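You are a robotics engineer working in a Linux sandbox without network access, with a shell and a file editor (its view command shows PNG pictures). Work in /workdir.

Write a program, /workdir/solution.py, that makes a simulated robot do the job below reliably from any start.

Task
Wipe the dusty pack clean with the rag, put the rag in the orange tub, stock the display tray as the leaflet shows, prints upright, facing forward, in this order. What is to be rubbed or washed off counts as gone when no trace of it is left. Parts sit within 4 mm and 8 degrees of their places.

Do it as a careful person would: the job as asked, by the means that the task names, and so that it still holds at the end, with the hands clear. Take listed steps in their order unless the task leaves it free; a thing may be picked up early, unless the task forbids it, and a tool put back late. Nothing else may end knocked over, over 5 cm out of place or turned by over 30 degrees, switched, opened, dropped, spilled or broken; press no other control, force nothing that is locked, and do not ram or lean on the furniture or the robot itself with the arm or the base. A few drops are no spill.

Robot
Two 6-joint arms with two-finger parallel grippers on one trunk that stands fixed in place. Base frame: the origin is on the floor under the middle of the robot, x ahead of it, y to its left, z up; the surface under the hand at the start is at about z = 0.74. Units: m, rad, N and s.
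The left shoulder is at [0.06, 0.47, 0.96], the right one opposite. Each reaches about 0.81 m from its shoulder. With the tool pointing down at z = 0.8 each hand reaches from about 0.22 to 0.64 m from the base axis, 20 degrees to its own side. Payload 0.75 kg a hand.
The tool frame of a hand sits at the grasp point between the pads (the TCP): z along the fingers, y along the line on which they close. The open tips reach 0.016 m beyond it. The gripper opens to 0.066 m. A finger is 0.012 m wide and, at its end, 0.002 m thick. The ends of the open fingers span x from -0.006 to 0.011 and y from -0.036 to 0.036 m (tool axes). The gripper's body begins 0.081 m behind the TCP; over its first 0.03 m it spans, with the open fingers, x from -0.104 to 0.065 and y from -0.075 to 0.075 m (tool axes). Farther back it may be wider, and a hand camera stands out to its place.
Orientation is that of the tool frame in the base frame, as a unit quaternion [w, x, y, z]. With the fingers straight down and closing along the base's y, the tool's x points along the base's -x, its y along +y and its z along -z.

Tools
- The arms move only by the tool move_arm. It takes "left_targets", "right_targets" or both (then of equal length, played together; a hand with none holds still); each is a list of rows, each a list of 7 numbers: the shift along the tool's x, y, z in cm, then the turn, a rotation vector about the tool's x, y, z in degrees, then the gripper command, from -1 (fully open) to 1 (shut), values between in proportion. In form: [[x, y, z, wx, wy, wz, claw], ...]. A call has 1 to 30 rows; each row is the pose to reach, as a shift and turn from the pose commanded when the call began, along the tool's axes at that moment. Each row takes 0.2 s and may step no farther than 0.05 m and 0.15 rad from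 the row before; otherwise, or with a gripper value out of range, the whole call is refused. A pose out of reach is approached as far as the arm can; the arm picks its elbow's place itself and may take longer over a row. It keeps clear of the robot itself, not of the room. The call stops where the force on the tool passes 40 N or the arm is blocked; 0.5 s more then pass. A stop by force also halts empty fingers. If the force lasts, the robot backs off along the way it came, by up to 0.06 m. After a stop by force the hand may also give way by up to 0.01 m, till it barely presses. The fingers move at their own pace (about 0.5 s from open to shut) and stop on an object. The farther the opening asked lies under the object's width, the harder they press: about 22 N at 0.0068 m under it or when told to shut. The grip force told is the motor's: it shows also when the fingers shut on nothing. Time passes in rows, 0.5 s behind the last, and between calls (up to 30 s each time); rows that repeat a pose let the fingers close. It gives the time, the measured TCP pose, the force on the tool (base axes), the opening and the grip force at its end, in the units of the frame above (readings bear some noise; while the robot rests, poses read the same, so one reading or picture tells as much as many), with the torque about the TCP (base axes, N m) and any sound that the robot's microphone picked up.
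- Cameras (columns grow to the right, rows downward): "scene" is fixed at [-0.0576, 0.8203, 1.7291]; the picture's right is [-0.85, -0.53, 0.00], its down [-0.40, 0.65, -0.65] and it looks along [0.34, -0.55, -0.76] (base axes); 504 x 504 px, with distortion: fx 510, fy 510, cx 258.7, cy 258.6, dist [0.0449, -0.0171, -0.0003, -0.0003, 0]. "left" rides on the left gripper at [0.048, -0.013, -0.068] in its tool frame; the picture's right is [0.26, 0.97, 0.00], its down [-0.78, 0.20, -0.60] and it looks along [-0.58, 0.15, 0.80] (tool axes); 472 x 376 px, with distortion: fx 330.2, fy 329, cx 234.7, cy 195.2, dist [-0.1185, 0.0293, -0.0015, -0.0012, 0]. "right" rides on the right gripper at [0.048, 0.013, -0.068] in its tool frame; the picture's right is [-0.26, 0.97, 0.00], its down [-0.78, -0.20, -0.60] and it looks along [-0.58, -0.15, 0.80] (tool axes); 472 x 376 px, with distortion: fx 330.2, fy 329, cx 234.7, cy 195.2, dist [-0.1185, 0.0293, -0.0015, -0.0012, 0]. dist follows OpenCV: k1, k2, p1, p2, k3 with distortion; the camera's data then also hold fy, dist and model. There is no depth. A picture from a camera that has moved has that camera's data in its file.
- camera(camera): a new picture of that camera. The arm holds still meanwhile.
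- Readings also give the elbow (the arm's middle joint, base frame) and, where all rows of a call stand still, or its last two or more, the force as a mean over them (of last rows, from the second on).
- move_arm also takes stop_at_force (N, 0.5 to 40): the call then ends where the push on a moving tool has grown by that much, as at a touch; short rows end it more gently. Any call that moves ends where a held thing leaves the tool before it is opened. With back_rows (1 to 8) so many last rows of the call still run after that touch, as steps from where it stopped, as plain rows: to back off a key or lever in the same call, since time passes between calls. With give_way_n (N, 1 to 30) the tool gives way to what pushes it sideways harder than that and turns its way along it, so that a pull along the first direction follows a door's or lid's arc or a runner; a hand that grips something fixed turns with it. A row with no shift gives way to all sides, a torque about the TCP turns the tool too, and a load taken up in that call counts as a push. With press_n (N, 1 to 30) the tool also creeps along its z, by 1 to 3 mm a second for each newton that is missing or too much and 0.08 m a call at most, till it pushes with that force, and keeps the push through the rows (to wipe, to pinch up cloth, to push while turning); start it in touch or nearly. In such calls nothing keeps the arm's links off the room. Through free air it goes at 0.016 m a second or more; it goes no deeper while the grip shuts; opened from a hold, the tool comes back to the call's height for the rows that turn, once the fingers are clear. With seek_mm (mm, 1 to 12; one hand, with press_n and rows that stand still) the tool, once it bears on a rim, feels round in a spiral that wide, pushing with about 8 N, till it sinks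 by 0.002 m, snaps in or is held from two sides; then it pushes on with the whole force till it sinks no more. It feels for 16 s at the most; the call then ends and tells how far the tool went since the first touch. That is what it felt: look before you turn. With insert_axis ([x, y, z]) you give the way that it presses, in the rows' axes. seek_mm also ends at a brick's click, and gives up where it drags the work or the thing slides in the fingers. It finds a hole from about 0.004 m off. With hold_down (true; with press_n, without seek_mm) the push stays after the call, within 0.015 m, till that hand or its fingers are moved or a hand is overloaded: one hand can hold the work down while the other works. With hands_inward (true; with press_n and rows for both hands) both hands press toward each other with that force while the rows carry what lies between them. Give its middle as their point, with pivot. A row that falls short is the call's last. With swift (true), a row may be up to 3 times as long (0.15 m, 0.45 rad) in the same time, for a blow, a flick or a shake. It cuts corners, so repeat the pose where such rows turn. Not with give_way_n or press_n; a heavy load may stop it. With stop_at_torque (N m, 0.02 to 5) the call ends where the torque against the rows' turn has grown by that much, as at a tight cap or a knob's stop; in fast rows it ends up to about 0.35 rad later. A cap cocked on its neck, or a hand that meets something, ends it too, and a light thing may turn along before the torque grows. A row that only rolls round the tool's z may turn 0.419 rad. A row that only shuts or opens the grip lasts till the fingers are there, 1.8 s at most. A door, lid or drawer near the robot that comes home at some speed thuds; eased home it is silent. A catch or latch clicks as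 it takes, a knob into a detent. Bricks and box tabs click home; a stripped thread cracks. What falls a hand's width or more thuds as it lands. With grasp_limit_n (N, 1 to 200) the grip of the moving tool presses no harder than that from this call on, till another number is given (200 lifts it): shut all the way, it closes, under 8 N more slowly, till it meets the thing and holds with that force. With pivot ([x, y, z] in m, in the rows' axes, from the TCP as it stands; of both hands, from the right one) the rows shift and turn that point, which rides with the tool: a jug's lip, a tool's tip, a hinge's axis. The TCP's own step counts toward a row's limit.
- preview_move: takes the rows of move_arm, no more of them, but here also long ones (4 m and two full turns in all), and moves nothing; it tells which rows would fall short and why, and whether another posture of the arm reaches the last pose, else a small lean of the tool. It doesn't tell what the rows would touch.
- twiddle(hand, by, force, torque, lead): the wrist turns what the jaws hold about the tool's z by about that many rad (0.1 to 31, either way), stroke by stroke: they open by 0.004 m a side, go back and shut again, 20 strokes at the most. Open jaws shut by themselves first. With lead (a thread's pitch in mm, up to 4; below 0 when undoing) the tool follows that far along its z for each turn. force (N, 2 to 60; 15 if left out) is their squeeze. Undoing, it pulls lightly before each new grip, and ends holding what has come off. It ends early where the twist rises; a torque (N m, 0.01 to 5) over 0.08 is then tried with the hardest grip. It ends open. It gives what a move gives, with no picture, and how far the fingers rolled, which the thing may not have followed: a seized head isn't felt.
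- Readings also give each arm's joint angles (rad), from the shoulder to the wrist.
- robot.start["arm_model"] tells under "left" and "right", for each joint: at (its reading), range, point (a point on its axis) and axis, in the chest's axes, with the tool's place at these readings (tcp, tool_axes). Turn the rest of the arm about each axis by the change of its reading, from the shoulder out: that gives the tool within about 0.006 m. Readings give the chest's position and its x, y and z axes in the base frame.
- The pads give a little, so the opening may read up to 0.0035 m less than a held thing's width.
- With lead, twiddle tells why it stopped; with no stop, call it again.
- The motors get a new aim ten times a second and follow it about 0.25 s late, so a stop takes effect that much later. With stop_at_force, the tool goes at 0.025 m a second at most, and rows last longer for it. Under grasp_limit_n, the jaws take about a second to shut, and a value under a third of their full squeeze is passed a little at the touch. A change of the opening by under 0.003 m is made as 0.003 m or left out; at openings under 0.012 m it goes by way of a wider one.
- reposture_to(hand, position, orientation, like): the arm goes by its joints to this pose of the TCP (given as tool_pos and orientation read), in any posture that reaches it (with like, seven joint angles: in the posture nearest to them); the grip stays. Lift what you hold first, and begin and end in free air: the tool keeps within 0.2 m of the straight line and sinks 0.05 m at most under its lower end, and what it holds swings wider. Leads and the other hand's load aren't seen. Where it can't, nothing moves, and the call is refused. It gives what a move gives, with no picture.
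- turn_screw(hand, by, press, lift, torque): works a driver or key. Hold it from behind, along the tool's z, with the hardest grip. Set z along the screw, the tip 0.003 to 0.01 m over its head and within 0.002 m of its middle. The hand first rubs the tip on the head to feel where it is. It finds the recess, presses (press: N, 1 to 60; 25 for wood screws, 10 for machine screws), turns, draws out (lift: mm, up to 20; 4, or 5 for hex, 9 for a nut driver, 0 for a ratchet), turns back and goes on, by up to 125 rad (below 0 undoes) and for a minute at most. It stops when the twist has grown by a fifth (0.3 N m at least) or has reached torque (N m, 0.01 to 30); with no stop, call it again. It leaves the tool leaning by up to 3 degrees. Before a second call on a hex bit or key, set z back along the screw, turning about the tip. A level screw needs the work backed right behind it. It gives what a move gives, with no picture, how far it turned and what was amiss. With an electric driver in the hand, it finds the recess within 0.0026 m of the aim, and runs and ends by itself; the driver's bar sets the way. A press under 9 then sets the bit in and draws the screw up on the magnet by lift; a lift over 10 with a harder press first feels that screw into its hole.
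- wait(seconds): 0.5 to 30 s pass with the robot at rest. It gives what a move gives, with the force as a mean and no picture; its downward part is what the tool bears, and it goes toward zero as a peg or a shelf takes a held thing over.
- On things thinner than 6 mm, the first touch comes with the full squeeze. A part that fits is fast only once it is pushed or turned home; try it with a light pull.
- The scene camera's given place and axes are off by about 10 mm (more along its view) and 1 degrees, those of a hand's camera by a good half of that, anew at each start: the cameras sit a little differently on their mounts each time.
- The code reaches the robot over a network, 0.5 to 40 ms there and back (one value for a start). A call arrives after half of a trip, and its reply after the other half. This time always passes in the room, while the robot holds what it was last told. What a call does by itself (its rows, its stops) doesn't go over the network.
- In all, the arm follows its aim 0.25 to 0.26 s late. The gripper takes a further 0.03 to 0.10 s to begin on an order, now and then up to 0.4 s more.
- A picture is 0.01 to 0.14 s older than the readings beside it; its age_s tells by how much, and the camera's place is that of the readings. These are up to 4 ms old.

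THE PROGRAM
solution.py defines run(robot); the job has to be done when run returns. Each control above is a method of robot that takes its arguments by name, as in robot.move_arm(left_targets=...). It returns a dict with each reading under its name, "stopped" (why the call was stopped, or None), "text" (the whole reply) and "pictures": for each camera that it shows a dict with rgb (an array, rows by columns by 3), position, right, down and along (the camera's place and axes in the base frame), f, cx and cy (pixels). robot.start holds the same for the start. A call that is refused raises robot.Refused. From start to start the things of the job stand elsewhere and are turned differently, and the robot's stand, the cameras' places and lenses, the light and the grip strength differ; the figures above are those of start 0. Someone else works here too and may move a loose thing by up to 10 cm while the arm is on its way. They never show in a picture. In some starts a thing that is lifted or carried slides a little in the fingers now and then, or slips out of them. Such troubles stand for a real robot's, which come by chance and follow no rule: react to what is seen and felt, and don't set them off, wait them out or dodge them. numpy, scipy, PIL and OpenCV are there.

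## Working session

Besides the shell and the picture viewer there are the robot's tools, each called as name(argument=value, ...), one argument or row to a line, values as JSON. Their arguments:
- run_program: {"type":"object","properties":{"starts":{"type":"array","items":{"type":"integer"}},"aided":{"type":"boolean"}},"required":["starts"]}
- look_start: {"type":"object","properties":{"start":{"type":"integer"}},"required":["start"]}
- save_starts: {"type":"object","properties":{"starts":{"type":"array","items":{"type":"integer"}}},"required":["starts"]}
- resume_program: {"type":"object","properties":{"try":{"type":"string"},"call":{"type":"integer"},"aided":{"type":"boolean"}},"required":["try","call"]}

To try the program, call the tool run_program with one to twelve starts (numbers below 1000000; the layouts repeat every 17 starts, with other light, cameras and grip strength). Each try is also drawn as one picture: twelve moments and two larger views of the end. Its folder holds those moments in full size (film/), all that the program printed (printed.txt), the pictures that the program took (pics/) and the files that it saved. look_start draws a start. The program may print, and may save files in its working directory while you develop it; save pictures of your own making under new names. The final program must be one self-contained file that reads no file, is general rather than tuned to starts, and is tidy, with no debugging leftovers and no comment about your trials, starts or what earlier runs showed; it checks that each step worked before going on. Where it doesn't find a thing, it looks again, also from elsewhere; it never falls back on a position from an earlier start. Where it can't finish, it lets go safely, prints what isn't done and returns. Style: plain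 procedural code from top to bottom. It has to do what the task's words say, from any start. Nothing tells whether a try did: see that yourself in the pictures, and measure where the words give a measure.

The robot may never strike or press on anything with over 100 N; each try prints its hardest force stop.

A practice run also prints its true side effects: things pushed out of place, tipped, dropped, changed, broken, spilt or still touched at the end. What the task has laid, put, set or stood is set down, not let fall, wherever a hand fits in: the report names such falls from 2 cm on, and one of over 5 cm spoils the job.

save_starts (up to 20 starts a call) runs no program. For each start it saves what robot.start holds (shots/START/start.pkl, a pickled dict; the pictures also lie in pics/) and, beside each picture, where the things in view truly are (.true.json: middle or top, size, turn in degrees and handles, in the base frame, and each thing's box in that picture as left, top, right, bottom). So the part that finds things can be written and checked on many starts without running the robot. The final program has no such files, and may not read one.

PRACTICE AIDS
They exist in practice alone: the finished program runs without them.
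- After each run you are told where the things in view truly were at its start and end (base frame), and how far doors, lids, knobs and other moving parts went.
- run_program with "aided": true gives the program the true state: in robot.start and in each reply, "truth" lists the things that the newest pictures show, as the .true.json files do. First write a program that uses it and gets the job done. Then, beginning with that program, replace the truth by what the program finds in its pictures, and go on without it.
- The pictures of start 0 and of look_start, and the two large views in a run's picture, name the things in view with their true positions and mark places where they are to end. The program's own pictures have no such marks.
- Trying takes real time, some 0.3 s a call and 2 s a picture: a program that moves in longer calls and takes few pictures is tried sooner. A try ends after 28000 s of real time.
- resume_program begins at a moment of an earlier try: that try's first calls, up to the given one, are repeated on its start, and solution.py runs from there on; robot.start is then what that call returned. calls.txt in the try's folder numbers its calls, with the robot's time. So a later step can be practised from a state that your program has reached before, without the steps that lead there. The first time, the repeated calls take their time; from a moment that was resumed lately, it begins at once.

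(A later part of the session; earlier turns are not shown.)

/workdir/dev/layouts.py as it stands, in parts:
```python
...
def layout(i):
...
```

```bash
cd /workdir && cat src/s4_motion.py
```

```text
# ---------------------------------------------------------------- room for the arms

def skin(x0, x1, y0, y1, z0, z1, gap=14):
    """Points on a box given in mm."""
    axes = [np.linspace(a, b, int(np.ceil((b - a) / gap)) + 1) for a, b in ((x0, x1), (y0, y1), (z0, z1))]
    grid = np.stack(np.meshgrid(*axes), -1).reshape(-1, 3)
    return grid[((grid == (x0, y0, z0)) | (grid == (x1, y1, z1))).any(1)] / 1000


BODY = {hand: np.vstack([skin(-20, 20, -75, 75, -112, -81), skin(-106, -50, -23, 23, -150, -108),
                         skin(30, 64, -13 * side - 12, -13 * side + 12, -88, -64),
                         skin(-32, 32, -28, 28, -215, -81, 20)]) for hand, side in SIDE.items()}
FINGER = np.array([(x, y, z) for z in (16, 8, 0, -10, -22, -36, -50, -66, -80) for t in [min(16 - z, 80) / 46]
                   for x in (-1.5 - 16 * t, 3.5 - 3 * t, 8.6 + 9.3 * t) for y in (4.3 * t, 1.6 + 20 * t)]) / 1000


def true_tool(hand, q):
    M = chain(hand, q + joint_errors(hand, gravity_torques(hand, q)))[0]
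    return where(hand + " base") @ M @ nudge(S.x[S.things[hand].at])


def angles_for(hand, M, near=None):
    """Motor angles that truly bring the tool to M, or None."""
    q = solve(hand, inv(where(hand + " base")) @ M @ inv(nudge(S.x[S.things[hand].at])), near)
    if q is not None:
        q = q - joint_errors(hand, gravity_torques(hand, q))
        if (q > LOWEST + 0.04).all() and (q < HIGHEST - 0.02).all() and 0.42 < q[2] < 2.85 and q[4] > 0.12:
            return q
    return None


def hand_points(hand, opening, load=True):
    """Points, in the tool's frame, on the hand and on what it holds."""
    points = [BODY[hand]] + [(FINGER + (0, opening / 2, 0)) * (1, side, 1) for side in (-1, 1)]
    for name in family(hand) if load else []:
        if name not in fingers(hand):
            points.append(apply(where(name, hand), S.things[name].form.skin))
    return np.vstack(points)


def obstacles(hand, skip=(), arms=True):
    """What stands in this hand's way: the things it does not hold, and the other arm."""
    things = [(inv(where(name)), S.things[name].form) for name in family_of_all()
              if name not in (*skip, *fingers(OTHER[hand])) and not rides_with(name, hand)]
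    return things, arm_points(OTHER[hand], S.q[OTHER[hand]], S.opening[OTHER[hand]]) if arms else None


def arm_points(hand, q, opening):
    """Points on a hand, and points along the middle of its arm's links."""
    joints = chain(hand, q)[1]
    return (apply(true_tool(hand, q), hand_points(hand, opening, False)),
            np.vstack([np.linspace(joints[0], joints[2], 9), np.linspace(joints[2], joints[4], 11)]))


def clearance(hand, q, points, around, close=0.0):
    """The least distance of the hand and forearm from the table and the obstacles.

    The ends of the fingers may come closer than the rest by that much."""
    things, other = around
    joints = chain(hand, q)[1]
    X = np.vstack([apply(true_tool(hand, q), points), np.linspace(joints[2], joints[4], 11)])
    thick = np.r_[-close * (points[:, 2] > -0.04), np.full(11, 0.04)]
    least = min((X[:, 2] - thick).min() - S.floor, cdist(X[:-11], np.linspace(joints[0], joints[2], 7)).min() - 0.05)
    for into, form in things:
        local = apply(into, X)
        near = norm(local - form.middle, axis=1) - thick < form.radius + min(least, 0.04)
        if near.any():
            gaps = (form.solid[..., :3] @ local[near].T + form.solid[..., 3:]).max(1).min(0)
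            least = min(least, (gaps - thick[near]).min())
    if other:
        least = min(least, (cdist(X, other[1]).min(1) - thick).min() - 0.04)
        if norm(X.mean(0) - other[0].mean(0)) < 0.5:
            least = min(least, (cdist(X, other[0]).min(1) - thick).min() - 0.003)
    return least


# ---------------------------------------------------------------- moving

SAG = np.array([0, 2.7, 3, 14, 11, 0]) / 1000
FRICTION = np.array([5, 3, 2.5, 2.3, 1.8, 5]) / 1000
LOADED_FRICTION = np.array([0, 1.2, 1.3, 0, 0, 0]) / 1000


def aim_for(hand, q):
    """The angles to command so that the soft joints come to rest at q."""
    load = gravity_torques(hand, q)
    return q - SAG * load + S.heading[hand] * (FRICTION + LOADED_FRICTION * abs(load)) + S.trim[hand]


def take_control(hand):
    """Command the pose the hand is in, so that the command is known."""
    S.goal[hand], S.heading[hand], S.trim[hand] = S.q[hand].copy(), np.zeros(6), np.zeros(6)
    aim = aim_for(hand, S.q[hand])
    S.aim[hand] = chain(hand, aim)[0]
    try:
        note_reply(S.robot.reposture_to(hand=hand, position=S.aim[hand][:3, 3].tolist(),
                                        orientation=to_quaternion(S.aim[hand]), like=np.insert(aim, 2, 0).tolist()))
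        S.adrift.discard(hand)
    except S.robot.Refused:
        S.adrift.add(hand)


def send(hand, aims, grips=None, **options):
    """Play tool poses as rows, cut to the size and number that a call takes."""
    rows, last = [], S.aim[hand]
    for aim, opening in zip(aims, grips or [S.grip[hand]] * len(aims)):
        d = nudge_of(inv(last) @ aim)
        count = int(max(norm(d[:3]) / 0.048, norm(d[3:]) / 0.14)) + 1
        rows += [(last @ nudge(d * (k + 1) / count), opening) for k in range(count)]
        last = aim
    while rows:
        targets = []
        while rows and len(targets) < 30:
            d = nudge_of(inv(S.aim[hand]) @ rows[0][0])
            if norm(d[3:]) > 2.8:
                break
            last, S.grip[hand] = rows.pop(0)
            targets.append([*(d[:3] * 100).tolist(), *(d[3:] / DEG).tolist(), 1 - S.grip[hand] / 0.033])
        reply = S.robot.move_arm(**{hand + "_targets": targets}, **options)
        S.aim[hand] = last
        note_reply(reply)
        if reply["stopped"] or "out of reach" in reply["text"]:
            take_control(hand)
            raise Trouble(f"the {hand} arm stopped: {reply['stopped'] or 'out of reach'}")
    if hand in S.adrift:
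        take_control(hand)


def follow(hand, path, opening=None):
    """Run through motor angles, one set a row."""
    aims = []
    for q in path:
        step = q - S.goal[hand]
        S.heading[hand] = np.clip(S.heading[hand] + step / 0.0015, -1, 1)
        S.trim[hand] *= np.exp(-abs(step).sum() / 0.3)
        S.goal[hand] = q
        aims.append(chain(hand, aim_for(hand, q))[0])
    send(hand, aims, None if opening is None else [opening] * len(aims))


def set_grip(hand, opening):
    send(hand, [S.aim[hand]] * 2, [opening] * 2)


def pinch(hand, force):
    """Shut the fingers with at most that force; gives the opening they stop at."""
    send(hand, [S.aim[hand]] * 2, [0] * 2, grasp_limit_n=force)
    return S.opening[hand]


def line(hand, goal, speed, start=None):
    """Motor angles along a straight line of the tool, or None where it leaves the reach."""
    q = S.goal[hand] if start is None else start
    A = true_tool(hand, q)
    d = nudge_of(inv(A) @ goal)
    count = int(max(norm(d[:3]), 0.25 * norm(d[3:])) / (0.2 * speed)) + 1
    path = [q]
    for k in range(count):
        q = angles_for(hand, A @ nudge(d * (k + 1) / count), q)
        if q is None or abs(q - path[-1]).max() > 0.5:
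            return None
        path.append(q)
    return path[1:]


def glide(hand, goals, speed=0.06, opening=None):
    """Move the tool in straight lines through true poses."""
    path = [S.goal[hand]]
    for goal in goals:
        part = line(hand, goal, speed, path[-1])
        if part is None:
            raise Trouble(f"the {hand} arm cannot reach that far")
        path += part
    follow(hand, path[1:], opening)


def settle(hand, goal, point=(0, 0, 0), within=0.0012, tries=4):
    """Correct the joints until a point that rides with the tool is where the goal puts it."""
    for k in range(tries + 1):
        miss = norm(apply(where(hand), point) - apply(goal, point))
        q = angles_for(hand, goal, S.goal[hand])
        if miss < within or k == tries or q is None:
            return miss
        error = q - S.q[hand]
        reverse = (error * S.heading[hand] < 0) & (abs(error) > 0.002)
        S.heading[hand] = np.where(reverse, np.sign(error), S.heading[hand])
        S.trim[hand] += np.clip(np.where(reverse, 0.3, 0.7) * (S.goal[hand] - S.q[hand]), -0.015, 0.015)
        S.goal[hand] = q
        send(hand, [chain(hand, aim_for(hand, q))[0]])


def swing(corners):
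    """Motor angles along straight lines in joint space, gentle at the ends of each."""
    path = []
    for a, b in zip(corners, corners[1:]):
        count = int(max(abs(b - a)[:3].max() / 0.055, abs(b - a)[3:].sum() / 0.12)) + 1
        path += [a + (b - a) * (k + 1) / count for k in range(count)]
    return path


def route(hand, q, opening=None, margin=0.02, start=None):
    """A clear way to these motor angles, over the things if need be; None if there is none."""
    start = S.goal[hand] if start is None else start
    points = hand_points(hand, max(S.opening[hand], opening or 0))
    around = obstacles(hand)
    ends = [clearance(hand, end, points, around) - 0.002 for end in (start, q)]
    up, fold = np.array([0, -1, 0, 0, 1, 0]), np.array([0, -1, 0.8, 0, 0.2, 0])
    for rise in [up * 0, up * 0.1, up * 0.2, fold * 0.3, up * 0.35, fold * 0.3 + up * 0.2, up * 0.5, fold * 0.6 + up * 0.3]:
        lifted = [np.clip(end + rise, LOWEST + 0.1, HIGHEST - 0.05) for end in (start, q)]
        path = swing([start, *lifted, q] if rise.any() else [start, q])
        for k, step in enumerate(path):
            need = min(margin, ends[0] + 0.04 * abs(step - start).max(), ends[1] + 0.04 * abs(step - q).max())
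            if clearance(hand, step, points, around) < need:
                break
        else:
            return path
    return None


def travel(hand, M, opening=None):
    q = angles_for(hand, M)
    path = None if q is None else route(hand, q, opening)
    if path is None:
        raise Trouble(f"no clear way for the {hand} arm")
    follow(hand, path, opening)


def park(hand):
    travel(hand, shift(0.33, 0.47 * SIDE[hand], 1.06) @ DOWN)


def slant(azimuth, dip):
    """The direction with that bearing, that many degrees below the level."""
    return np.array([np.cos(azimuth) * np.cos(dip * DEG), np.sin(azimuth) * np.cos(dip * DEG), -np.sin(dip * DEG)])


def strain(q):
    """How awkward a posture is."""
    return (4 * max(0.9 - q[2], 0) + 2 * max(0.5 - q[4], 0) + 2 * max(q[4] - 1.9, 0)
            + max(abs(q[3]) - 1.0, 0) + 2 * max(abs(q[5]) - 2.4, 0))


def aim_camera(hand, target, distance, direction, opening=0.066):
    """Bring the hand's camera to see the target along that direction, clear of the fingers."""
    C = where(hand + " camera", hand)
    sight = C[:3, :3] @ unit(np.array([0, -0.2 if opening > 0.05 else -0.33, 1]))
    axis = np.cross(sight, direction)
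    level = turn(unit(axis) * np.arctan2(norm(axis), sight @ direction))
    choices = []
    for roll in np.arange(0, 360, 15) * DEG:
        R = turn(direction * roll) @ level
        q = angles_for(hand, pose(target - distance * direction - R @ C[:3, 3], R))
        if q is not None:
            choices.append((strain(q) + 0.25 * abs(q - S.goal[hand]).sum() + 2 * R[2, 2], tuple(q)))
    points, around = hand_points(hand, opening), obstacles(hand)
    for _, q in sorted(choices)[:8]:
        if clearance(hand, np.array(q), points, around) > 0.025:
            path = route(hand, np.array(q), opening)
            if path:
                follow(hand, path + path[-1:], opening if opening > 0.05 else None)
                return True
    return False
```

```bash
cd /workdir && cat src/s5_find.py src/s6_grip.py src/s7_wipe.py
```

```text
# ---------------------------------------------------------------- finding the things

ANY_YAW, FACING = np.arange(0, 360, 7.5), np.arange(-135, -44, 3)
STANDING = {  # the hand that looks, from how far, yaws to try, turns that look alike, outline samples needed
    "tray": ("right", 0.33, ANY_YAW, (0, 90, 180, 270), 100),
    "blue rack": ("right", 0.28, ANY_YAW, (0, 180), 70),
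    "purple rack": ("right", 0.28, ANY_YAW, (0, 180), 70),
    "block": ("right", 0.3, FACING, (0,), 25),
    "tub": ("left", 0.28, ANY_YAW[:12], (0,), 60),
    "carton": ("left", 0.33, np.arange(-130, -55, 1.5), (0,), 60),
}
PACKS = [f"pack {k}" for k in range(8)]
CARDS = {"sign": ("red", 90, 65, 100, 150), "purple ticket": ("cool", -100, 28, 25, 60),
         "blue ticket": ("cool", -20, 28, 25, 60)}
TABLE_MIDDLE, TABLE_HALF = (0.52, -0.11), (0.32, 0.6)
SWEEP = {"left": [(0.54, 0.2), (0.35, 0.3), (0.6, 0.42), (0.5, 0.0)],
         "right": [(0.35, -0.38), (0.48, -0.12), (0.56, -0.4), (0.45, -0.62), (0.33, -0.15)]}
LIKELY = 0.05


def slot(k, x=0.0):
    """How a pack rests in the k-th slot from the front of a rack, or of the carton's lane at x."""
    return shift(x, 0.036 * k - 0.0444, 0.064) @ rx(-15 * DEG)


def list_things():
    """Enter every thing of the job with its shape, none of them found yet."""
    holders = [box(x - 12, x + 12, -4, 4, 12, 33) for _, x, *_ in CARDS.values()]
    forms = {"tray": tray_shape(), "tub": tub_shape(), "leaflet": leaflet_shape(),
             "blue rack": shape("blue", rack_parts()), "purple rack": shape("purple", rack_parts()),
             "block": shape(None, [], [box(-120, 120, -30, 30, 0, 12)] + holders),
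             "carton": shape(None, [], rack_parts(-50) + rack_parts(50))}
    for name, form in forms.items():
        enter(name, None, on_table(*TABLE_MIDDLE, 0), np.zeros(6), form)
    for k, name in enumerate(PACKS):
        enter(name, "carton", slot(k % 4, 0.05 if k > 3 else -0.05),
              spread_of((0.001, 0.0007, 0.0003), (1, 0.3, 0.5)), pack_shape())
    for name, (colour, x, *size) in CARDS.items():
        enter(name, "block", shift(x / 1000, 0, 0.015), spread_of(0.0006, (2, 1, 1.5)), card_shape(colour, *size))
    for name in forms:
        mark(name, False)


def mark(root, known):
    for name, thing in S.things.items():
        if rides_with(name, root):
            thing.known = known


def members(root):
    """The parts of a thing, itself among them, whose outlines can be fitted."""
    return [name for name, thing in S.things.items() if rides_with(name, root) and thing.form and thing.form.outlined]


def put(name, x, y, yaw, spread):
    enter(name, None, on_table(x, y, yaw), spread)
    mark(name, True)


def middle_of(name):
    return np.mean([apply(where(member), S.things[member].form.middle) for member in members(name)], 0)


def seek(view, name, reach, yaws, cell):
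    """The score, place and yaw of a standing thing's best match in a view."""
    if name == "carton":
        return search(view, name, members(name), reach, yaws * DEG, 0.002)[0]
    return search(view, name, members(name)[:1], reach, yaws * DEG, cell)[0]


def guess(view, name, reach, yaws):
    """Move a lost thing to its likeliest place in this view; gives how likely that is."""
    score, x, y, yaw = seek(view, name, reach, yaws, 0.006)
    if score > LIKELY:
        put(name, x, y, yaw, flat(0.03, 10))
        mark(name, False)
    return score


def acquire(view, name, reach=0.15):
    """Seek a thing round its supposed place, and fit each of the poses that look alike."""
    _, _, yaws, alike, least = STANDING[name]
    _, x, y, yaw = seek(view, name, reach, yaws, 0.003)
    memory, fits = remember(), []
    for turned in alike:
        put(name, x, y, yaw + turned * DEG, flat(0.04, 20))
        spans = [5, 5, 4, 4, 3, 3, 3] if name == "carton" else [14, 14, 10, 10, 7, 7, 5, 5, 3, 3, 3]
        fits.append((lock_on(view, name, members(name), least, spans), remember()))
        restore(memory)
    score, fitted = max(fits, key=lambda fit: fit[0])
    if score:
        restore(fitted)
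    return score


def look(hand, name, turned=0, dip=62, farther=1.0, target=None):
    """Aim a hand's camera at a thing, about along its bearing from the shoulder, and take a picture."""
    target = middle_of(name) if target is None else target
    bearing = np.arctan2(*(target - SHOULDER[hand])[1::-1])
    if name == "carton":
        bearing, dip = -0.2, dip - 12
    distance = STANDING[name][1] * farther if name in STANDING else 0.28 * farther
    for more, steeper, scale in ((0, 0, 1), (0, -14, 1.1), (0, 15, 1), (25, -5, 1.1), (-25, -5, 1.1), (0, 27, 1.2), (0, -22, 1.4)):
        if aim_camera(hand, target, distance * scale, slant(bearing + (turned + more) * DEG, dip + steeper)):
            break
    return snap(hand)


def find(name, seen_before=True):
    """Find a standing thing afresh: where it was last seen, by the scene camera, or by sweeping the table."""
    hand, _, yaws, _, _ = STANDING[name]
    hints = ["last seen"] * seen_before + ["scene"] * (name not in ("block", "carton")) + SWEEP[hand]
    S.floor = TABLE + 0.15
    try:
        for hint in hints:
            mark(name, False)
            if hint != "last seen":
                put(name, *(TABLE_MIDDLE if hint == "scene" else hint), 0, flat(0.1, 30))
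                mark(name, False)
                view = snap("scene") if hint == "scene" else look(hand, name, 0, 66, 1.3, np.array([*hint, 0.8]))
                if guess(view, name, TABLE_HALF if hint == "scene" else 0.3, yaws) < LIKELY:
                    continue
            for turned in (0, -30, 30):
                view = look(hand, name, turned)
                if acquire(view, name):
                    return study(view, [name])
                if guess(view, name, 0.2, yaws) < LIKELY:
                    break
    finally:
        S.floor = TABLE + 0.15 * (not all(S.things[other].known for other in STANDING))
    raise Trouble(f"the {name} is nowhere to be seen")


def study(view, skip=()):
    """Fit all standing things that show; gives the names of those that fit."""
    return [name for name in STANDING if name in skip or (S.things[name].known and S.things[name].parent is None
            and lock_on(view, name, members(name), STANDING[name][4] / 2))]


def check(name, hand=None, turned=0, dip=62):
    """Look at a standing thing, and find it again if it is no longer where it was."""
    view = look(hand or STANDING[name][0], name, turned, dip)
    if lock_on(view, name, members(name), STANDING[name][4] / 2):
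        study(view, [name])
    else:
        find(name)


def find_leaflet(view):
    mark("leaflet", guess(view, "leaflet", TABLE_HALF, FACING) > 0.4)


def survey(start):
    """Learn how cameras and joints are off, and where everything stands."""
    list_things()
    S.floor = TABLE + 0.15
    find_leaflet(view_of("scene", start["pictures"]["scene"]))
    for hand in SIDE:
        adjust(view_of(hand, start["pictures"][hand]), fingers(hand), [40, 40, 30, 20, 14, 10, 6, 4, 3, 3])
        take_control(hand)
    for hand in SIDE:
        park(hand)
    for name in STANDING:
        if name == "carton":
            park("right")
            for turned, dip in ((0, 55), (-35, 48), (30, 48)):
                check("tray", "left", turned, dip)
        find(name, False)
        check(name, turned=30, dip=52)
    park("left")
    view = snap("scene")
    if study(view):
        find_leaflet(view)


# ---------------------------------------------------------------- ways to take hold

TIP = np.array([0.0035, 0, 0.016])
LANES = {"purple": -0.052, "blue": 0.052}


def grasp(point, lean=0, pitch=0, flip=0):
    """A tool pose, in a thing's frame, with the fingertips at that point and closing along its y.

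    The hand leans so many degrees to the thing's right, and pitches so many to its front."""
    return pose(point) @ rx(pitch * DEG) @ ry(lean * DEG) @ DOWN @ rz(flip * np.pi) @ pose(-TIP)


def rack_grasps():
    """Across two neighbouring fins."""
    return [(abs(lean) / 50 + abs(pitch + 4) / 25, grasp((0, y, 0.039), lean, pitch, flip))
            for y in (-0.016, 0.02) for lean in range(-50, 51, 10) for pitch in (4, -4, -14) for flip in (0, 1)]


def pack_grasps(hand):
    """By the upper corner on the hand's own side, which leaves the other corner to the other hand."""
    side = -SIDE[hand]
    return [(abs(lean - 35) / 30 + (pitch / 16) ** 2, grasp((0.016 * side, 0, 0.032), lean * side, pitch, flip))
            for lean in (25, 35, 45, 55) for pitch in (0, 8, 15, 21) for flip in (0, 1)]


def card_grasps(name):
    top = CARDS[name][-1] / 1000
    return [(abs(lean) / 50, grasp((0, 0, top - 0.018), lean, 0, flip)) for lean in range(-30, 61, 10) for flip in (0, 1)]


def rim_grasps(name):
    """On the tray's rim or a front fin of the carton, to move them."""
    if name == "tray":
        places = [rz(k * np.pi / 2) @ shift(x, -reach) for k, reach in enumerate((0.1025, 0.1165) * 2)
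                  for x in (-0.08, 0, 0.08)]
        return [(abs(lean) / 50, place @ grasp((0, 0, 0.043), lean, 0, flip))
                for place in places for lean in (-30, 0, 30) for flip in (0, 1)]
    return [(abs(lean) / 50, grasp((x, -0.0703, 0.042), lean, pitch, flip))
            for x in (-0.05, 0.05) for lean in (-40, -20, 0) for pitch in (0,) for flip in (0, 1)]


def burden(hand, poses):
    """The worst strain over tool poses; infinite if one is out of reach."""
    worst = 0
    for M in poses:
        q = angles_for(hand, M)
        if q is None:
            return np.inf
        worst = max(worst, strain(q))
    return worst


def room(hand, poses, opening, around):
    points = hand_points(hand, opening, False)
    return min(clearance(hand, angles_for(hand, M), points, around, 0.008) for M in poses)


def ranked(hand, grasps, places, opening, skip=(), rise=0.07):
    """The grasps that serve at all these poses of a thing and that much above them, the best first."""
    around, options = obstacles(hand, skip, False), []
    for cost, G in grasps:
        poses = [M @ lift @ G for M in places for lift in (np.eye(4), shift(z=rise))]
        options.append((cost + burden(hand, poses), G, poses))
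    for cost, G, poses in sorted(options, key=lambda option: option[0]):
        if cost < np.inf and room(hand, poses, opening, around) > 0.008:
            yield cost, G


def best(options):
    return next(options, (np.inf, None))


# ---------------------------------------------------------------- the rag

def green_patch(view):
    """The points of the table that the rag covers in this view, and whether all of it shows."""
    X = np.stack([*np.mgrid[0.15:0.85:0.003, -0.3:0.62:0.003], np.full((234, 307), TABLE + 0.012)], -1)
    uv = pixels(view, apply(inv(where(view.camera)), X))
    blind = ~in_picture(view, uv, 2) | (sample(view.colours["black"], uv) > 0.8)
    green = (sample(view.colours["green"], uv) > 0.5) & ~blind
    count, labels = cv2.connectedComponents(cv2.morphologyEx(np.uint8(green), cv2.MORPH_CLOSE, np.ones((5, 5))))
    sizes = [(labels == k).sum() * 0.003 ** 2 for k in range(count)]
    fitting = [k for k in range(1, count) if 0.001 < sizes[k] < 0.03]
    if not fitting:
        return None, False
    patch = labels == max(fitting, key=sizes.__getitem__)
    return X[patch], (blind & (cv2.dilate(np.uint8(patch), np.ones((5, 5))) > 0)).sum() < 12


def find_rag(hint=None):
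    """Gives the rag's middle and the bearing of its long side."""
    for hint in [hint, *SWEEP["left"]]:
        points = green_patch(snap("scene"))[0] if hint is None else np.array([[*hint[:2], TABLE]])
        for farther in (1.0, 1.15, 1.4):
            if points is not None:
                points, whole = green_patch(look("left", "rag", 0, 80, farther, points.mean(0)))
                if whole or (points is not None and farther > 1.3):
                    long_side = np.linalg.eigh(np.cov(points[:, :2].T))[1][:, -1]
                    return points.mean(0), np.arctan2(long_side[1], long_side[0])
    raise Trouble("the rag is nowhere to be seen")


def take_rag():
    middle, bearing = find_rag()
    choices = []
    for turned in (0, 180, 20, -20, 160, 200, 45, -45, 135, 225, 90, 270):
        M = on_table(*middle[:2], bearing + (turned - 90) * DEG) @ grasp((0, 0, 0.004))
        space = room("left", [shift(z=0.012) @ M, shift(z=0.12) @ M], 0.05)
        if space and space[0] > 0.008:
            choices.append((space[1] + 2 * abs(np.sin(turned * DEG)), turned, M))
    if not choices:
        raise Trouble("no room to pinch the rag")
    M = min(choices)[2]
    travel("left", shift(z=0.06) @ M, 0.05)
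    glide("left", [shift(z=0.012) @ M])
    settle("left", shift(z=0.012) @ M, within=0.002, tries=2)
    glide("left", [M], 0.03)
    pinch("left", 200)
    glide("left", [shift(z=0.16) @ M])


def face_of(view, pack):
    """The upper front of a pack as seen square on, a pixel to the half millimetre."""
    z, x = np.mgrid[0.045:-0.02:-0.0005, -0.043:0.043:0.0005]
    X = np.stack([x, np.full(x.shape, -0.007), z], -1)
    return sample(view.rgb, pixels(view, apply(where(pack, view.camera), X)))
```

```bash
cd /workdir && cat dev/dv.py dev/hook.py dev/world.py dev/layouts.py dev/load.py tmp/w4.py tmp/e9.py tmp/ls.py tmp/ov.py; rm -f tmp/v004.pkl; df -h . | tail -1; du -sh runs
```

```text
# dev helpers (exec'd after the src files)
import pickle,sys,os,time
np.set_printoptions(precision=2,suppress=True,linewidth=170)
def overlay(view,names=None,sc=2,rot=True):
    im=cv2.resize(np.ascontiguousarray(view.picture['rgb'][:,:,::-1]),None,fx=sc,fy=sc,interpolation=cv2.INTER_CUBIC)
    for name in (names if names is not None else family_of_all()):
        s=outline(view,name)
        if not len(s[0]): continue
        uv=pixels(view,apply(where(name,view.camera),s[0]));_,off,cl=find_edges(view,name,s,3)
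        for a,o,c in zip(uv,off,cl):
            cv2.circle(im,tuple(np.round(((a+.5)*sc-.5)*8).astype(int).tolist()),8,(0,255,0) if c>0 and abs(o)<1.2 else (0,0,255),-1,cv2.LINE_AA,3)
    return im[::-1,::-1].copy() if rot and view.camera!='scene camera' else im
def sheet(ims,name,cols=3):
    H=max(i.shape[0] for i in ims);W=max(i.shape[1] for i in ims);M=np.zeros(((len(ims)+cols-1)//cols*H,cols*W,3),np.uint8)
    for k,im in enumerate(ims): M[k//cols*H:k//cols*H+im.shape[0],k%cols*W:k%cols*W+im.shape[1]]=im
    cv2.imwrite(name,M)
def label(im,t): cv2.putText(im,str(t),(3,14),0,0.5,(0,255,255),1);return im
def show(M): return np.r_[M[:3,3]*1000,turn_of(M)/DEG].round(1)
LOG=[]
def keep(view,tag=''):
    LOG.append(dict(tag=tag,camera=view.camera,picture=view.picture,q={h:S.q[h].copy() for h in SIDE},opening=dict(S.opening),mem=remember(),reply=S.reply));return view
def dump(): 
    for e in LOG:
        for f in e['mem'][2].values(): f['form']=None
    pickle.dump((S.robot.start,LOG),open('log.pkl','wb'))
def recall(e):
    S.q={h:e['q'][h].copy() for h in SIDE};S.load={h:gravity_torques(h,S.q[h]) for h in SIDE};S.opening=dict(e['opening']);S.x,S.P=e['mem'][0].copy(),e['mem'][1].copy()
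    old=S.things;S.things={k:SimpleNamespace(**{**f,'form':old[k].form if k in old else None}) for k,f in e['mem'][2].items()}
    return view_of(e['camera'].split()[0],e['picture'])
TRUE={}
def truths(r):
    for t in r.get('truth',[]): TRUE[t['name']]=t
    return r.get('truth',[])
def tpose(name): t=TRUE[name];return on_table(*t.get('centre',t.get('top'))[:2],t['yaw']*DEG)
def state(h): return f"t={S.reply['t']:.0f} op={S.opening[h]*1000:.1f} g={S.reply[h+'_grip_force']} F={S.reply[h+'_force']}"
def fitshape(obs,build,par,free,spans,prior=2.0,loose=(.003,1.5)):
    """obs: list of (entry-like recall function giving view, name). per-observation pose is free."""
    from scipy.spatial import cKDTree
    D=[np.zeros(6) for _ in obs];p0=dict(par)
    for span in spans:
        names=free if span<=7 else [];N=6*len(obs)+len(names);H=np.zeros((N,N));g=np.zeros(N);rs=[];cache={}
        for a,(get,name,arg) in enumerate(obs):
            if arg not in cache:
                cache[arg]=(build(par,arg),[build({**par,k:par[k]+.01},arg) for k in names])
            form,alts=cache[arg]
            v=get();t=S.things[name];t.form=form;t.pose=t.pose@nudge(S.x[t.at])@nudge(D[a]);S.x[t.at]=0
            s=outline(v,name);W=1/spread_of(*loose)**2;sl=slice(6*a,6*a+6);H[sl,sl]+=np.diag(W);g[sl]-=W*D[a]
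            if len(s[0])<4: continue
            n,off,cl=find_edges(v,name,s,span);M=where(name,v.camera);X=apply(M,s[0])
            slope=(np.c_[n,-(n*X[:,:2]).sum(1)/X[:,2]]*v.picture['f']/X[:,2:])@M[:3,:3]
            J=np.zeros((len(X),N));J[:,sl]=np.c_[slope,np.cross(s[0],slope)]
            for k,f in enumerate(alts):
                d,i=cKDTree(f.points).query(s[0]);J[:,6*len(obs)+k]=((f.points[i]-s[0])*slope).sum(1)/.01*(d<1e-4)
            no=max(.5,span/4);w=cl/no**2/(1+(off/no)**2);H+=J.T@(J*w[:,None]);g+=J.T@(w*off);rs.append(off[cl>0])
        for k,nm in enumerate(names): H[6*len(obs)+k,6*len(obs)+k]+=1/prior**2;g[6*len(obs)+k]-=(par[nm]-p0[nm])/prior**2
        x=np.linalg.solve(H,g)
        for a in range(len(obs)): D[a]+=x[6*a:6*a+6]
        for k,nm in enumerate(names): par[nm]+=x[6*len(obs)+k]
    print('med',np.median(abs(np.concatenate(rs))).round(2),len(np.concatenate(rs)),{k:round(float(v),2) for k,v in par.items()})
    return D
def posed(obs,D,build,par):
    for (get,name,arg),d in zip(obs,D):
        v=get();t=S.things[name];t.form=build(par,arg);t.pose=t.pose@nudge(S.x[t.at])@nudge(d);S.x[t.at]=0;yield v,name
def ray(v,u,rot=False):
    p=v.picture;u=np.array(u,float)
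    if rot: u=v.size-1-u
    K=np.array([[p['f'],0,p['cx']],[0,p['fy'],p['cy']],[0,0,1]]);n=cv2.undistortPoints(u[None,None],K,np.array(p['dist']))[0,0]
    C=where(v.camera);return C[:3,3],C[:3,:3]@np.r_[n,1]
def at_z(v,u,z,rot=False):
    e,r=ray(v,u,rot);return e+r*(z-e[2])/r[2]
def tri(rays):
    A=sum(np.eye(3)-np.outer(unit(r),unit(r)) for e,r in rays);return np.linalg.solve(A,sum((np.eye(3)-np.outer(unit(r),unit(r)))@e for e,r in rays))
def loadrun(run):
    import glob
    d=sorted(glob.glob(f'/workdir/runs/{run}*'))[0];st,L=pickle.load(open(d+'/log.pkl','rb'));begin(SimpleNamespace(start=st));list_things();return L

# dev: log every picture, dump at exit
_snap=snap
def snap(camera):
    v=_snap(camera)
    if LOG: LOG[-1]['after']=LOG[-1].get('after') or None
    keep(v,sys._getframe(1).f_code.co_name+'<'+sys._getframe(2).f_code.co_name);return v
_lock=lock_on
def lock_on(view,name,mem,least,spans=None):
    r=_lock(view,name,mem,least,spans)
    if LOG and LOG[-1]['picture'] is view.picture:
        LOG[-1].setdefault('locks',[]).append((name,round(r)))
        if r: LOG[-1]['mem']=remember()
    return r
TN={'tray':'display tray','blue rack':0,'purple rack':0,'tub':0,'sign':'red sign','blue ticket':'blue price ticket','purple ticket':'purple price ticket'}
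def errors(tag=''):
    r=S.robot.camera(camera='scene');T=truths(r);out=[]
    for n,k in TN.items():
        if (k or n) in TRUE:
            M=where(n);t=TRUE[k or n];c=apply(M,(0,0,{'sign':.075}.get(n,.03)));out.append(f"{n[:8]} {((c[:2]-t.get('centre',t.get('top'))[:2])*1000).round()} {wrap(yaw_of(M)-t['yaw']*DEG)/DEG:.0f}")
    P=np.array([t['centre'] for t in T if 'pack' in t['name']])
    if len(P): out.append('packs '+str([round(norm(P-where(p)[:3,3],axis=1).min()*1000) for p in PACKS]))
    print(tag,f"t={S.reply['t']:.0f} n={len(LOG)} cpu={time.process_time():.0f}",' | '.join(out))
exec(open('/workdir/dev/layouts.py').read())
def world(i):
    st=pickle.load(open(f'/workdir/shots/{i}/start.pkl','rb'));begin(SimpleNamespace(start=st));list_things();o=layout(i)
    find_leaflet(view_of('scene',st['pictures']['scene']))
    for n,k in (('tray','display tray'),('blue rack',0),('purple rack',0),('carton',0),('tub',0)):
        t=o.get(k or n,(.31,.25,-90));put(n,t[0],t[1],t[2]*DEG,flat(0,0))
    t=o['purple price ticket'];M=on_table(t[0],t[1],t[2]*DEG)@shift(.1);put('block',M[0,3],M[1,3],t[2]*DEG,flat(0,0))
    for h in SIDE: S.q[h]=S.goal[h]=angles_for(h,shift(0.33, 0.47 * SIDE[h], 1.06) @ DOWN);S.load[h]=gravity_torques(h,S.q[h])
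import json,numpy as np
def layout(i):
    T={}
    for c in ['scene','left','right']:
        for t in json.load(open(f'/workdir/shots/{i}/pics/000_{c}.true.json'))['things']: T[t['name']]=t
    o={k:(*t.get('centre',t.get('top'))[:2],t.get('yaw',0)) for k,t in T.items()}
    x,y,a=o['dusty pack'];c,s=np.cos(np.radians(a)),np.sin(np.radians(a))
    o['carton']=(x-(c*.05+s*.0444),y-(s*.05-c*.0444),a)
    return o
import glob
for _f in sorted(glob.glob('/workdir/src/s[1-9]*.py'))+['/workdir/dev/dv.py']: exec(compile(open(_f).read(),_f,'exec'))
if os.path.exists('/workdir/tmp/a.png'): os.remove('/workdir/tmp/a.png')
exec(open('/workdir/dev/load.py').read());exec(open('dev/world.py').read())
f=lambda c:' -- ' if c==np.inf else f'{c:4.1f}'
for i in range(17):
    world(i);T=where('tray');t0=time.time();R={c:T@shift(x,0,.002) for c,x in LANES.items()}
    print(f'{i:2d}','rack',*[f(best(ranked('right',rack_grasps(),p,.06,[c+' rack']))[0]) for c in LANES for p in([where(c+' rack')],[R[c]],[where(c+' rack'),R[c]])],
      '| put',*[f(best(ranked('right',pack_grasps('right'),[R[c]@slot(k)],.026))[0]) for c,k in(('purple',0),('purple',3),('blue',3))],
      '| pick',*[f(best(ranked('left',pack_grasps('left'),[where(p)],.026,PACKS))[0]) for p in('pack 4','pack 3','pack 7')],
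      '| cards',*[f(best(ranked('right',card_grasps(n),[where(n),T@shift(x/1000,y/1000,.033)],.02,[n],.04))[0]) for n,(x,y) in SOCKETS.items()],f'{time.time()-t0:.1f}')

FACES=[]
def shot(tag):
    P=where('pack 4');c=apply(P,(0,0,.012))
    for az,dip,d in ((25,30,.2),(35,35,.22),(45,35,.25)):
        if aim_camera('right',c,d,slant(az*DEG,dip)): break
    v=snap('right');loosen('carton',flat(.002,1));loosen('pack 4',spread_of((.002,.001,.0005),(2,1,1)))
    r=lock_on(v,'carton',PACKS,40);print(tag,r,show(where('carton')),show(inv(slot(0,.05))@where('pack 4','carton')))
    FACES.append(label(cv2.resize(face_of(v,'pack 4')[:,:,::-1].astype(np.uint8),None,fx=2,fy=2,interpolation=cv2.INTER_CUBIC),tag))
def run(robot):
    try:
        begin(robot);truths(robot.start);survey(robot.start);errors();print('leaflet',show(where('leaflet')))
        shot('before');park('right')
        take_rag();print(state('left'))
        aim_camera('right',where('left')[:3,3]-(0,0,.04),.25,slant(80*DEG,25));snap('right');park('right')
        for gap in (.016,.010,.005,0):
            P=where('pack 4')
            def W(x,z,g): return P@grasp((x,-.009-g,z),0,65,FL)
            for FL in (0,1):
                q=angles_for('left',W(0,0,.05));print(FL,q)
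            FL=0 if abs(angles_for('left',P@grasp((0,-.05,0),0,65,0))[5])<1.6 else 1
            travel('left',shift(z=.08)@W(0,.02,.04));glide('left',[W(0,.02,.03)]);settle('left',W(0,.02,.03))
            glide('left',[W(-.025,.025,gap)],.03)
            glide('left',[W(x*(-1)**k,z,gap) for k,z in enumerate((.025,.015,.005,-.005)) for x in(-.027,.027)][:6],.04);print(state('left'),show(inv(W(.027,.005,gap))@where('left')))
            aim_camera('right',apply(P,(0,0,.01)),.25,slant(85*DEG,25));snap('right');park('right')
            glide('left',[W(.027,-.005,gap),W(-.027,-.005,gap)],.04)
            glide('left',[W(0,.02,.04),shift(z=.08)@W(0,.02,.04)]);travel('left',shift(.3,.3,1.0)@DOWN)
            shot(f'gap {gap}');park('right')
    finally:
        print([(e['tag'][5:10],e.get('locks')) for e in LOG if not any(r for _,r in e.get('locks',[]))]);dump()
        if FACES: sheet(FACES,'faces.png',5)
import pickle,sys,glob
st,L=pickle.load(open(sorted(glob.glob(f'/workdir/runs/{sys.argv[1]}*'))[0]+'/log.pkl','rb'))
for i in (eval(sys.argv[2]) if len(sys.argv)>2 else range(len(L))):
    if i<len(L): print(i,f"{L[i]['reply']['t']:.0f}",L[i]['camera'][0],L[i]['tag'],' '.join(f'{n}:{r}' for n,r in L[i].get('locks',[])))
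exec(open('/workdir/dev/load.py').read())
L=loadrun(sys.argv[1]);cols,sc=int(sys.argv[2]),float(sys.argv[3]);sel=eval(sys.argv[4]) if len(sys.argv)>4 else range(len(L));ims=[]
for i in sel:
    if i>=len(L): continue
    v=recall(L[i]);im=overlay(v,[n for n in family_of_all() if S.things[n].form.outlined and n!='leaflet'],max(sc,1))
    if sc<1: im=cv2.resize(im,None,fx=sc,fy=sc,interpolation=cv2.INTER_AREA)
    ims.append(label(im[:int(376*sc),:int(472*sc)].copy(),f"{i%len(L)} {v.camera[0]} {L[i]['tag'][:22]}"))
sheet(ims,'tmp/a.png',cols)
/dev/vda        252G  1.9G   80G   3% /
391M	runs
```

View /workdir/start0/pics/000_scene.png

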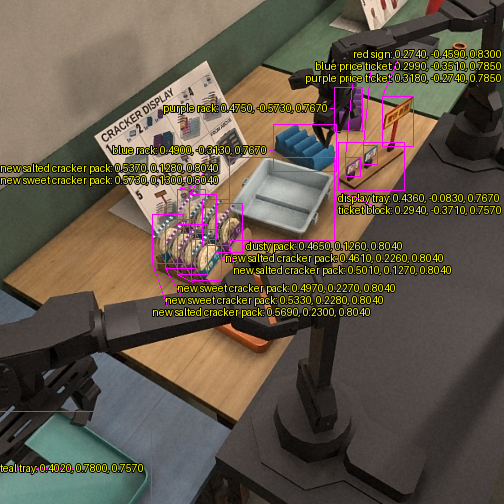

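```bash
cd /workdir && python -c "
exec(open('dev/layouts.py').read())
for i in range(17):
    o=layout(i);print(i,' | '.join(f'{k[:6]} '+(' '.join(f'{v*100:.0f}' for v in o[k][:2])+f' {o[k][2]:.0f}' if k in o else '--') for k in ('display tray','carton','tub','rag','blue rack','purple rack','ticket block')))
print(o.keys())
"; python tmp/w4.py
```

```text
0 displa 44 -8 -83 | carton 51 18 -88 | tub -- | rag -- | blue r 49 -31 -105 | purple 48 -57 -155 | ticket 29 -37 -104
1 displa 42 -9 -86 | carton 51 19 -82 | tub 30 27 -93 | rag 28 11 0 | blue r 47 -32 86 | purple 42 -51 107 | ticket --
2 displa 44 -4 -98 | carton 50 22 -91 | tub 31 32 -86 | rag 28 16 0 | blue r 48 -25 -87 | purple 55 -50 -155 | ticket --
3 displa 43 -12 -90 | carton 52 12 -89 | tub 32 22 -91 | rag 28 6 0 | blue r 46 -37 134 | purple 59 -56 102 | ticket --
4 displa 47 -10 -90 | carton 55 16 -96 | tub 36 28 -87 | rag 33 11 0 | blue r 57 -33 -178 | purple 53 -56 -108 | ticket --
5 displa 52 1 -82 | carton 60 27 -90 | tub 40 40 -99 | rag 38 21 0 | blue r 60 -22 -98 | purple 59 -42 168 | ticket --
6 displa 46 -8 -91 | carton 51 22 -91 | tub 31 36 -99 | rag 28 16 0 | blue r 45 -27 -95 | purple 46 -45 105 | ticket --
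7 displa 47 -11 -90 | carton 61 20 -96 | tub 41 27 -90 | rag 38 11 0 | blue r 55 -36 -100 | purple 63 -51 -103 | ticket --
8 displa 50 -10 -98 | carton 56 16 -86 | tub 35 31 -100 | rag 33 11 0 | blue r 56 -35 -87 | purple 57 -54 -49 | ticket --
9 displa 36 -15 -179 | carton 51 12 -90 | tub 30 27 -95 | rag 28 6 0 | blue r 47 -42 84 | purple 48 -60 52 | ticket --
10 displa 46 -15 -96 | carton 51 12 -83 | tub -- | rag 28 6 0 | blue r 44 -40 -91 | purple 60 -59 110 | ticket --
11 displa 56 -1 -90 | carton 60 28 -85 | tub 41 43 -93 | rag 38 21 0 | blue r 66 -23 -102 | purple 64 -41 -27 | ticket --
12 displa 46 -9 -86 | carton 50 20 -93 | tub 30 32 -97 | rag 28 11 0 | blue r 47 -29 -91 | purple 52 -45 -15 | ticket --
13 displa 44 -9 -90 | carton 56 20 -93 | tub -- | rag 33 11 0 | blue r 55 -30 -95 | purple 61 -47 118 | ticket --
14 displa 44 -6 -93 | carton 51 21 -86 | tub 31 33 -94 | rag 28 16 0 | blue r 48 -27 -77 | purple 47 -48 -179 | ticket --
15 displa 56 -18 -91 | carton 60 15 -91 | tub 41 27 -86 | rag 38 6 0 | blue r 57 -37 -90 | purple 68 -50 95 | ticket --
16 displa 52 0 -90 | carton 61 24 -86 | tub 40 39 -86 | rag 38 21 0 | blue r 60 -20 -76 | purple 70 -39 166 | ticket --
dict_keys(['rag', 'dusty pack', 'tub', 'display tray', 'purple rack', 'new sweet cracker pack', 'purple price ticket', 'blue rack', 'new salted cracker pack', 'blue price ticket', 'red sign', 'carton'])
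 0 rack  0.0  0.2  0.2  0.0  0.0  0.0 | put  0.0  1.0  0.2 | pick  0.0  0.4  1.0 | cards  0.0  0.0  1.2 0.5
 1 rack  0.0  0.0  0.0  0.0  0.0  0.0 | put  0.0  0.5  0.0 | pick  0.0  0.1  0.6 | cards  0.0  0.0  0.8 0.5
 2 rack  0.0  0.5  0.5  0.0  0.0  0.0 | put  0.0  0.6  0.0 | pick  0.0  0.3  0.8 | cards  0.2  0.4  0.9 0.5
 3 rack  0.0  0.0  0.0  0.0  0.0  0.0 | put  0.0  0.2  0.0 | pick  0.0  1.0  2.3 | cards  0.0  0.0  0.6 0.5
 4 rack  0.0  0.2  0.2  0.0  0.0  0.0 | put  0.0  1.0  0.2 | pick  0.2  --   --  | cards  0.0  0.0  1.1 0.4
 5 rack  0.0  1.8  2.2  0.4  0.8  0.8 | put  1.7  --   --  | pick  0.2  --   --  | cards  0.6  0.0  --  0.3
 6 rack  0.0  0.4  0.4  0.0  0.0  0.0 | put  0.0  1.0  0.2 | pick  0.0  0.5  1.0 | cards  0.0  0.1  1.0 0.5
 7 rack  0.3  0.2  0.3  0.0  0.0  0.0 | put  0.0  1.0  0.2 | pick  1.4  --   --  | cards  0.0  0.0  1.0 0.4
 8 rack  0.0  0.4  0.7  0.0  0.0  0.0 | put  0.0  1.1  0.2 | pick  0.2  2.0  3.6 | cards  0.0  0.2  1.3 0.4
 9 rack  0.0  0.0  0.0  0.0  0.0  0.0 | put  0.2  0.6  0.4 | pick  0.0  1.0  2.2 | cards  0.0  0.0  0.0 0.6
10 rack  0.0  0.0  0.0  0.0  0.0  0.0 | put  0.0  0.2  0.0 | pick  0.0  0.2  1.0 | cards  0.0  0.1  0.6 0.5
11 rack  0.2  --   --   0.9  0.8  0.9 | put  2.0  --   --  | pick  0.2  --   --  | cards  0.6  0.0  --  0.3
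12 rack  0.0  0.4  0.4  0.0  0.0  0.0 | put  0.0  1.3  0.6 | pick  0.0  0.7  1.0 | cards  0.0  0.0  1.5 0.5
13 rack  0.0  0.2  0.2  0.0  0.0  0.0 | put  0.0  0.6  0.0 | pick  0.2  3.5  --  | cards  0.0  0.1  0.8 0.5
14 rack  0.0  0.4  0.5  0.0  0.0  0.0 | put  0.0  0.6  0.0 | pick  0.0  0.2  0.8 | cards  0.0  0.3  0.9 0.5
15 rack  0.4  0.5  1.5  0.0  0.0  0.0 | put  0.2  3.8  2.6 | pick  1.1  --   --  | cards  0.0  0.0  --  0.4
16 rack  0.5  1.3  1.6  0.6  0.6  0.7 | put  1.0  --   3.2 | pick  0.6  --   --  | cards  0.6  0.1  --  0.3
```

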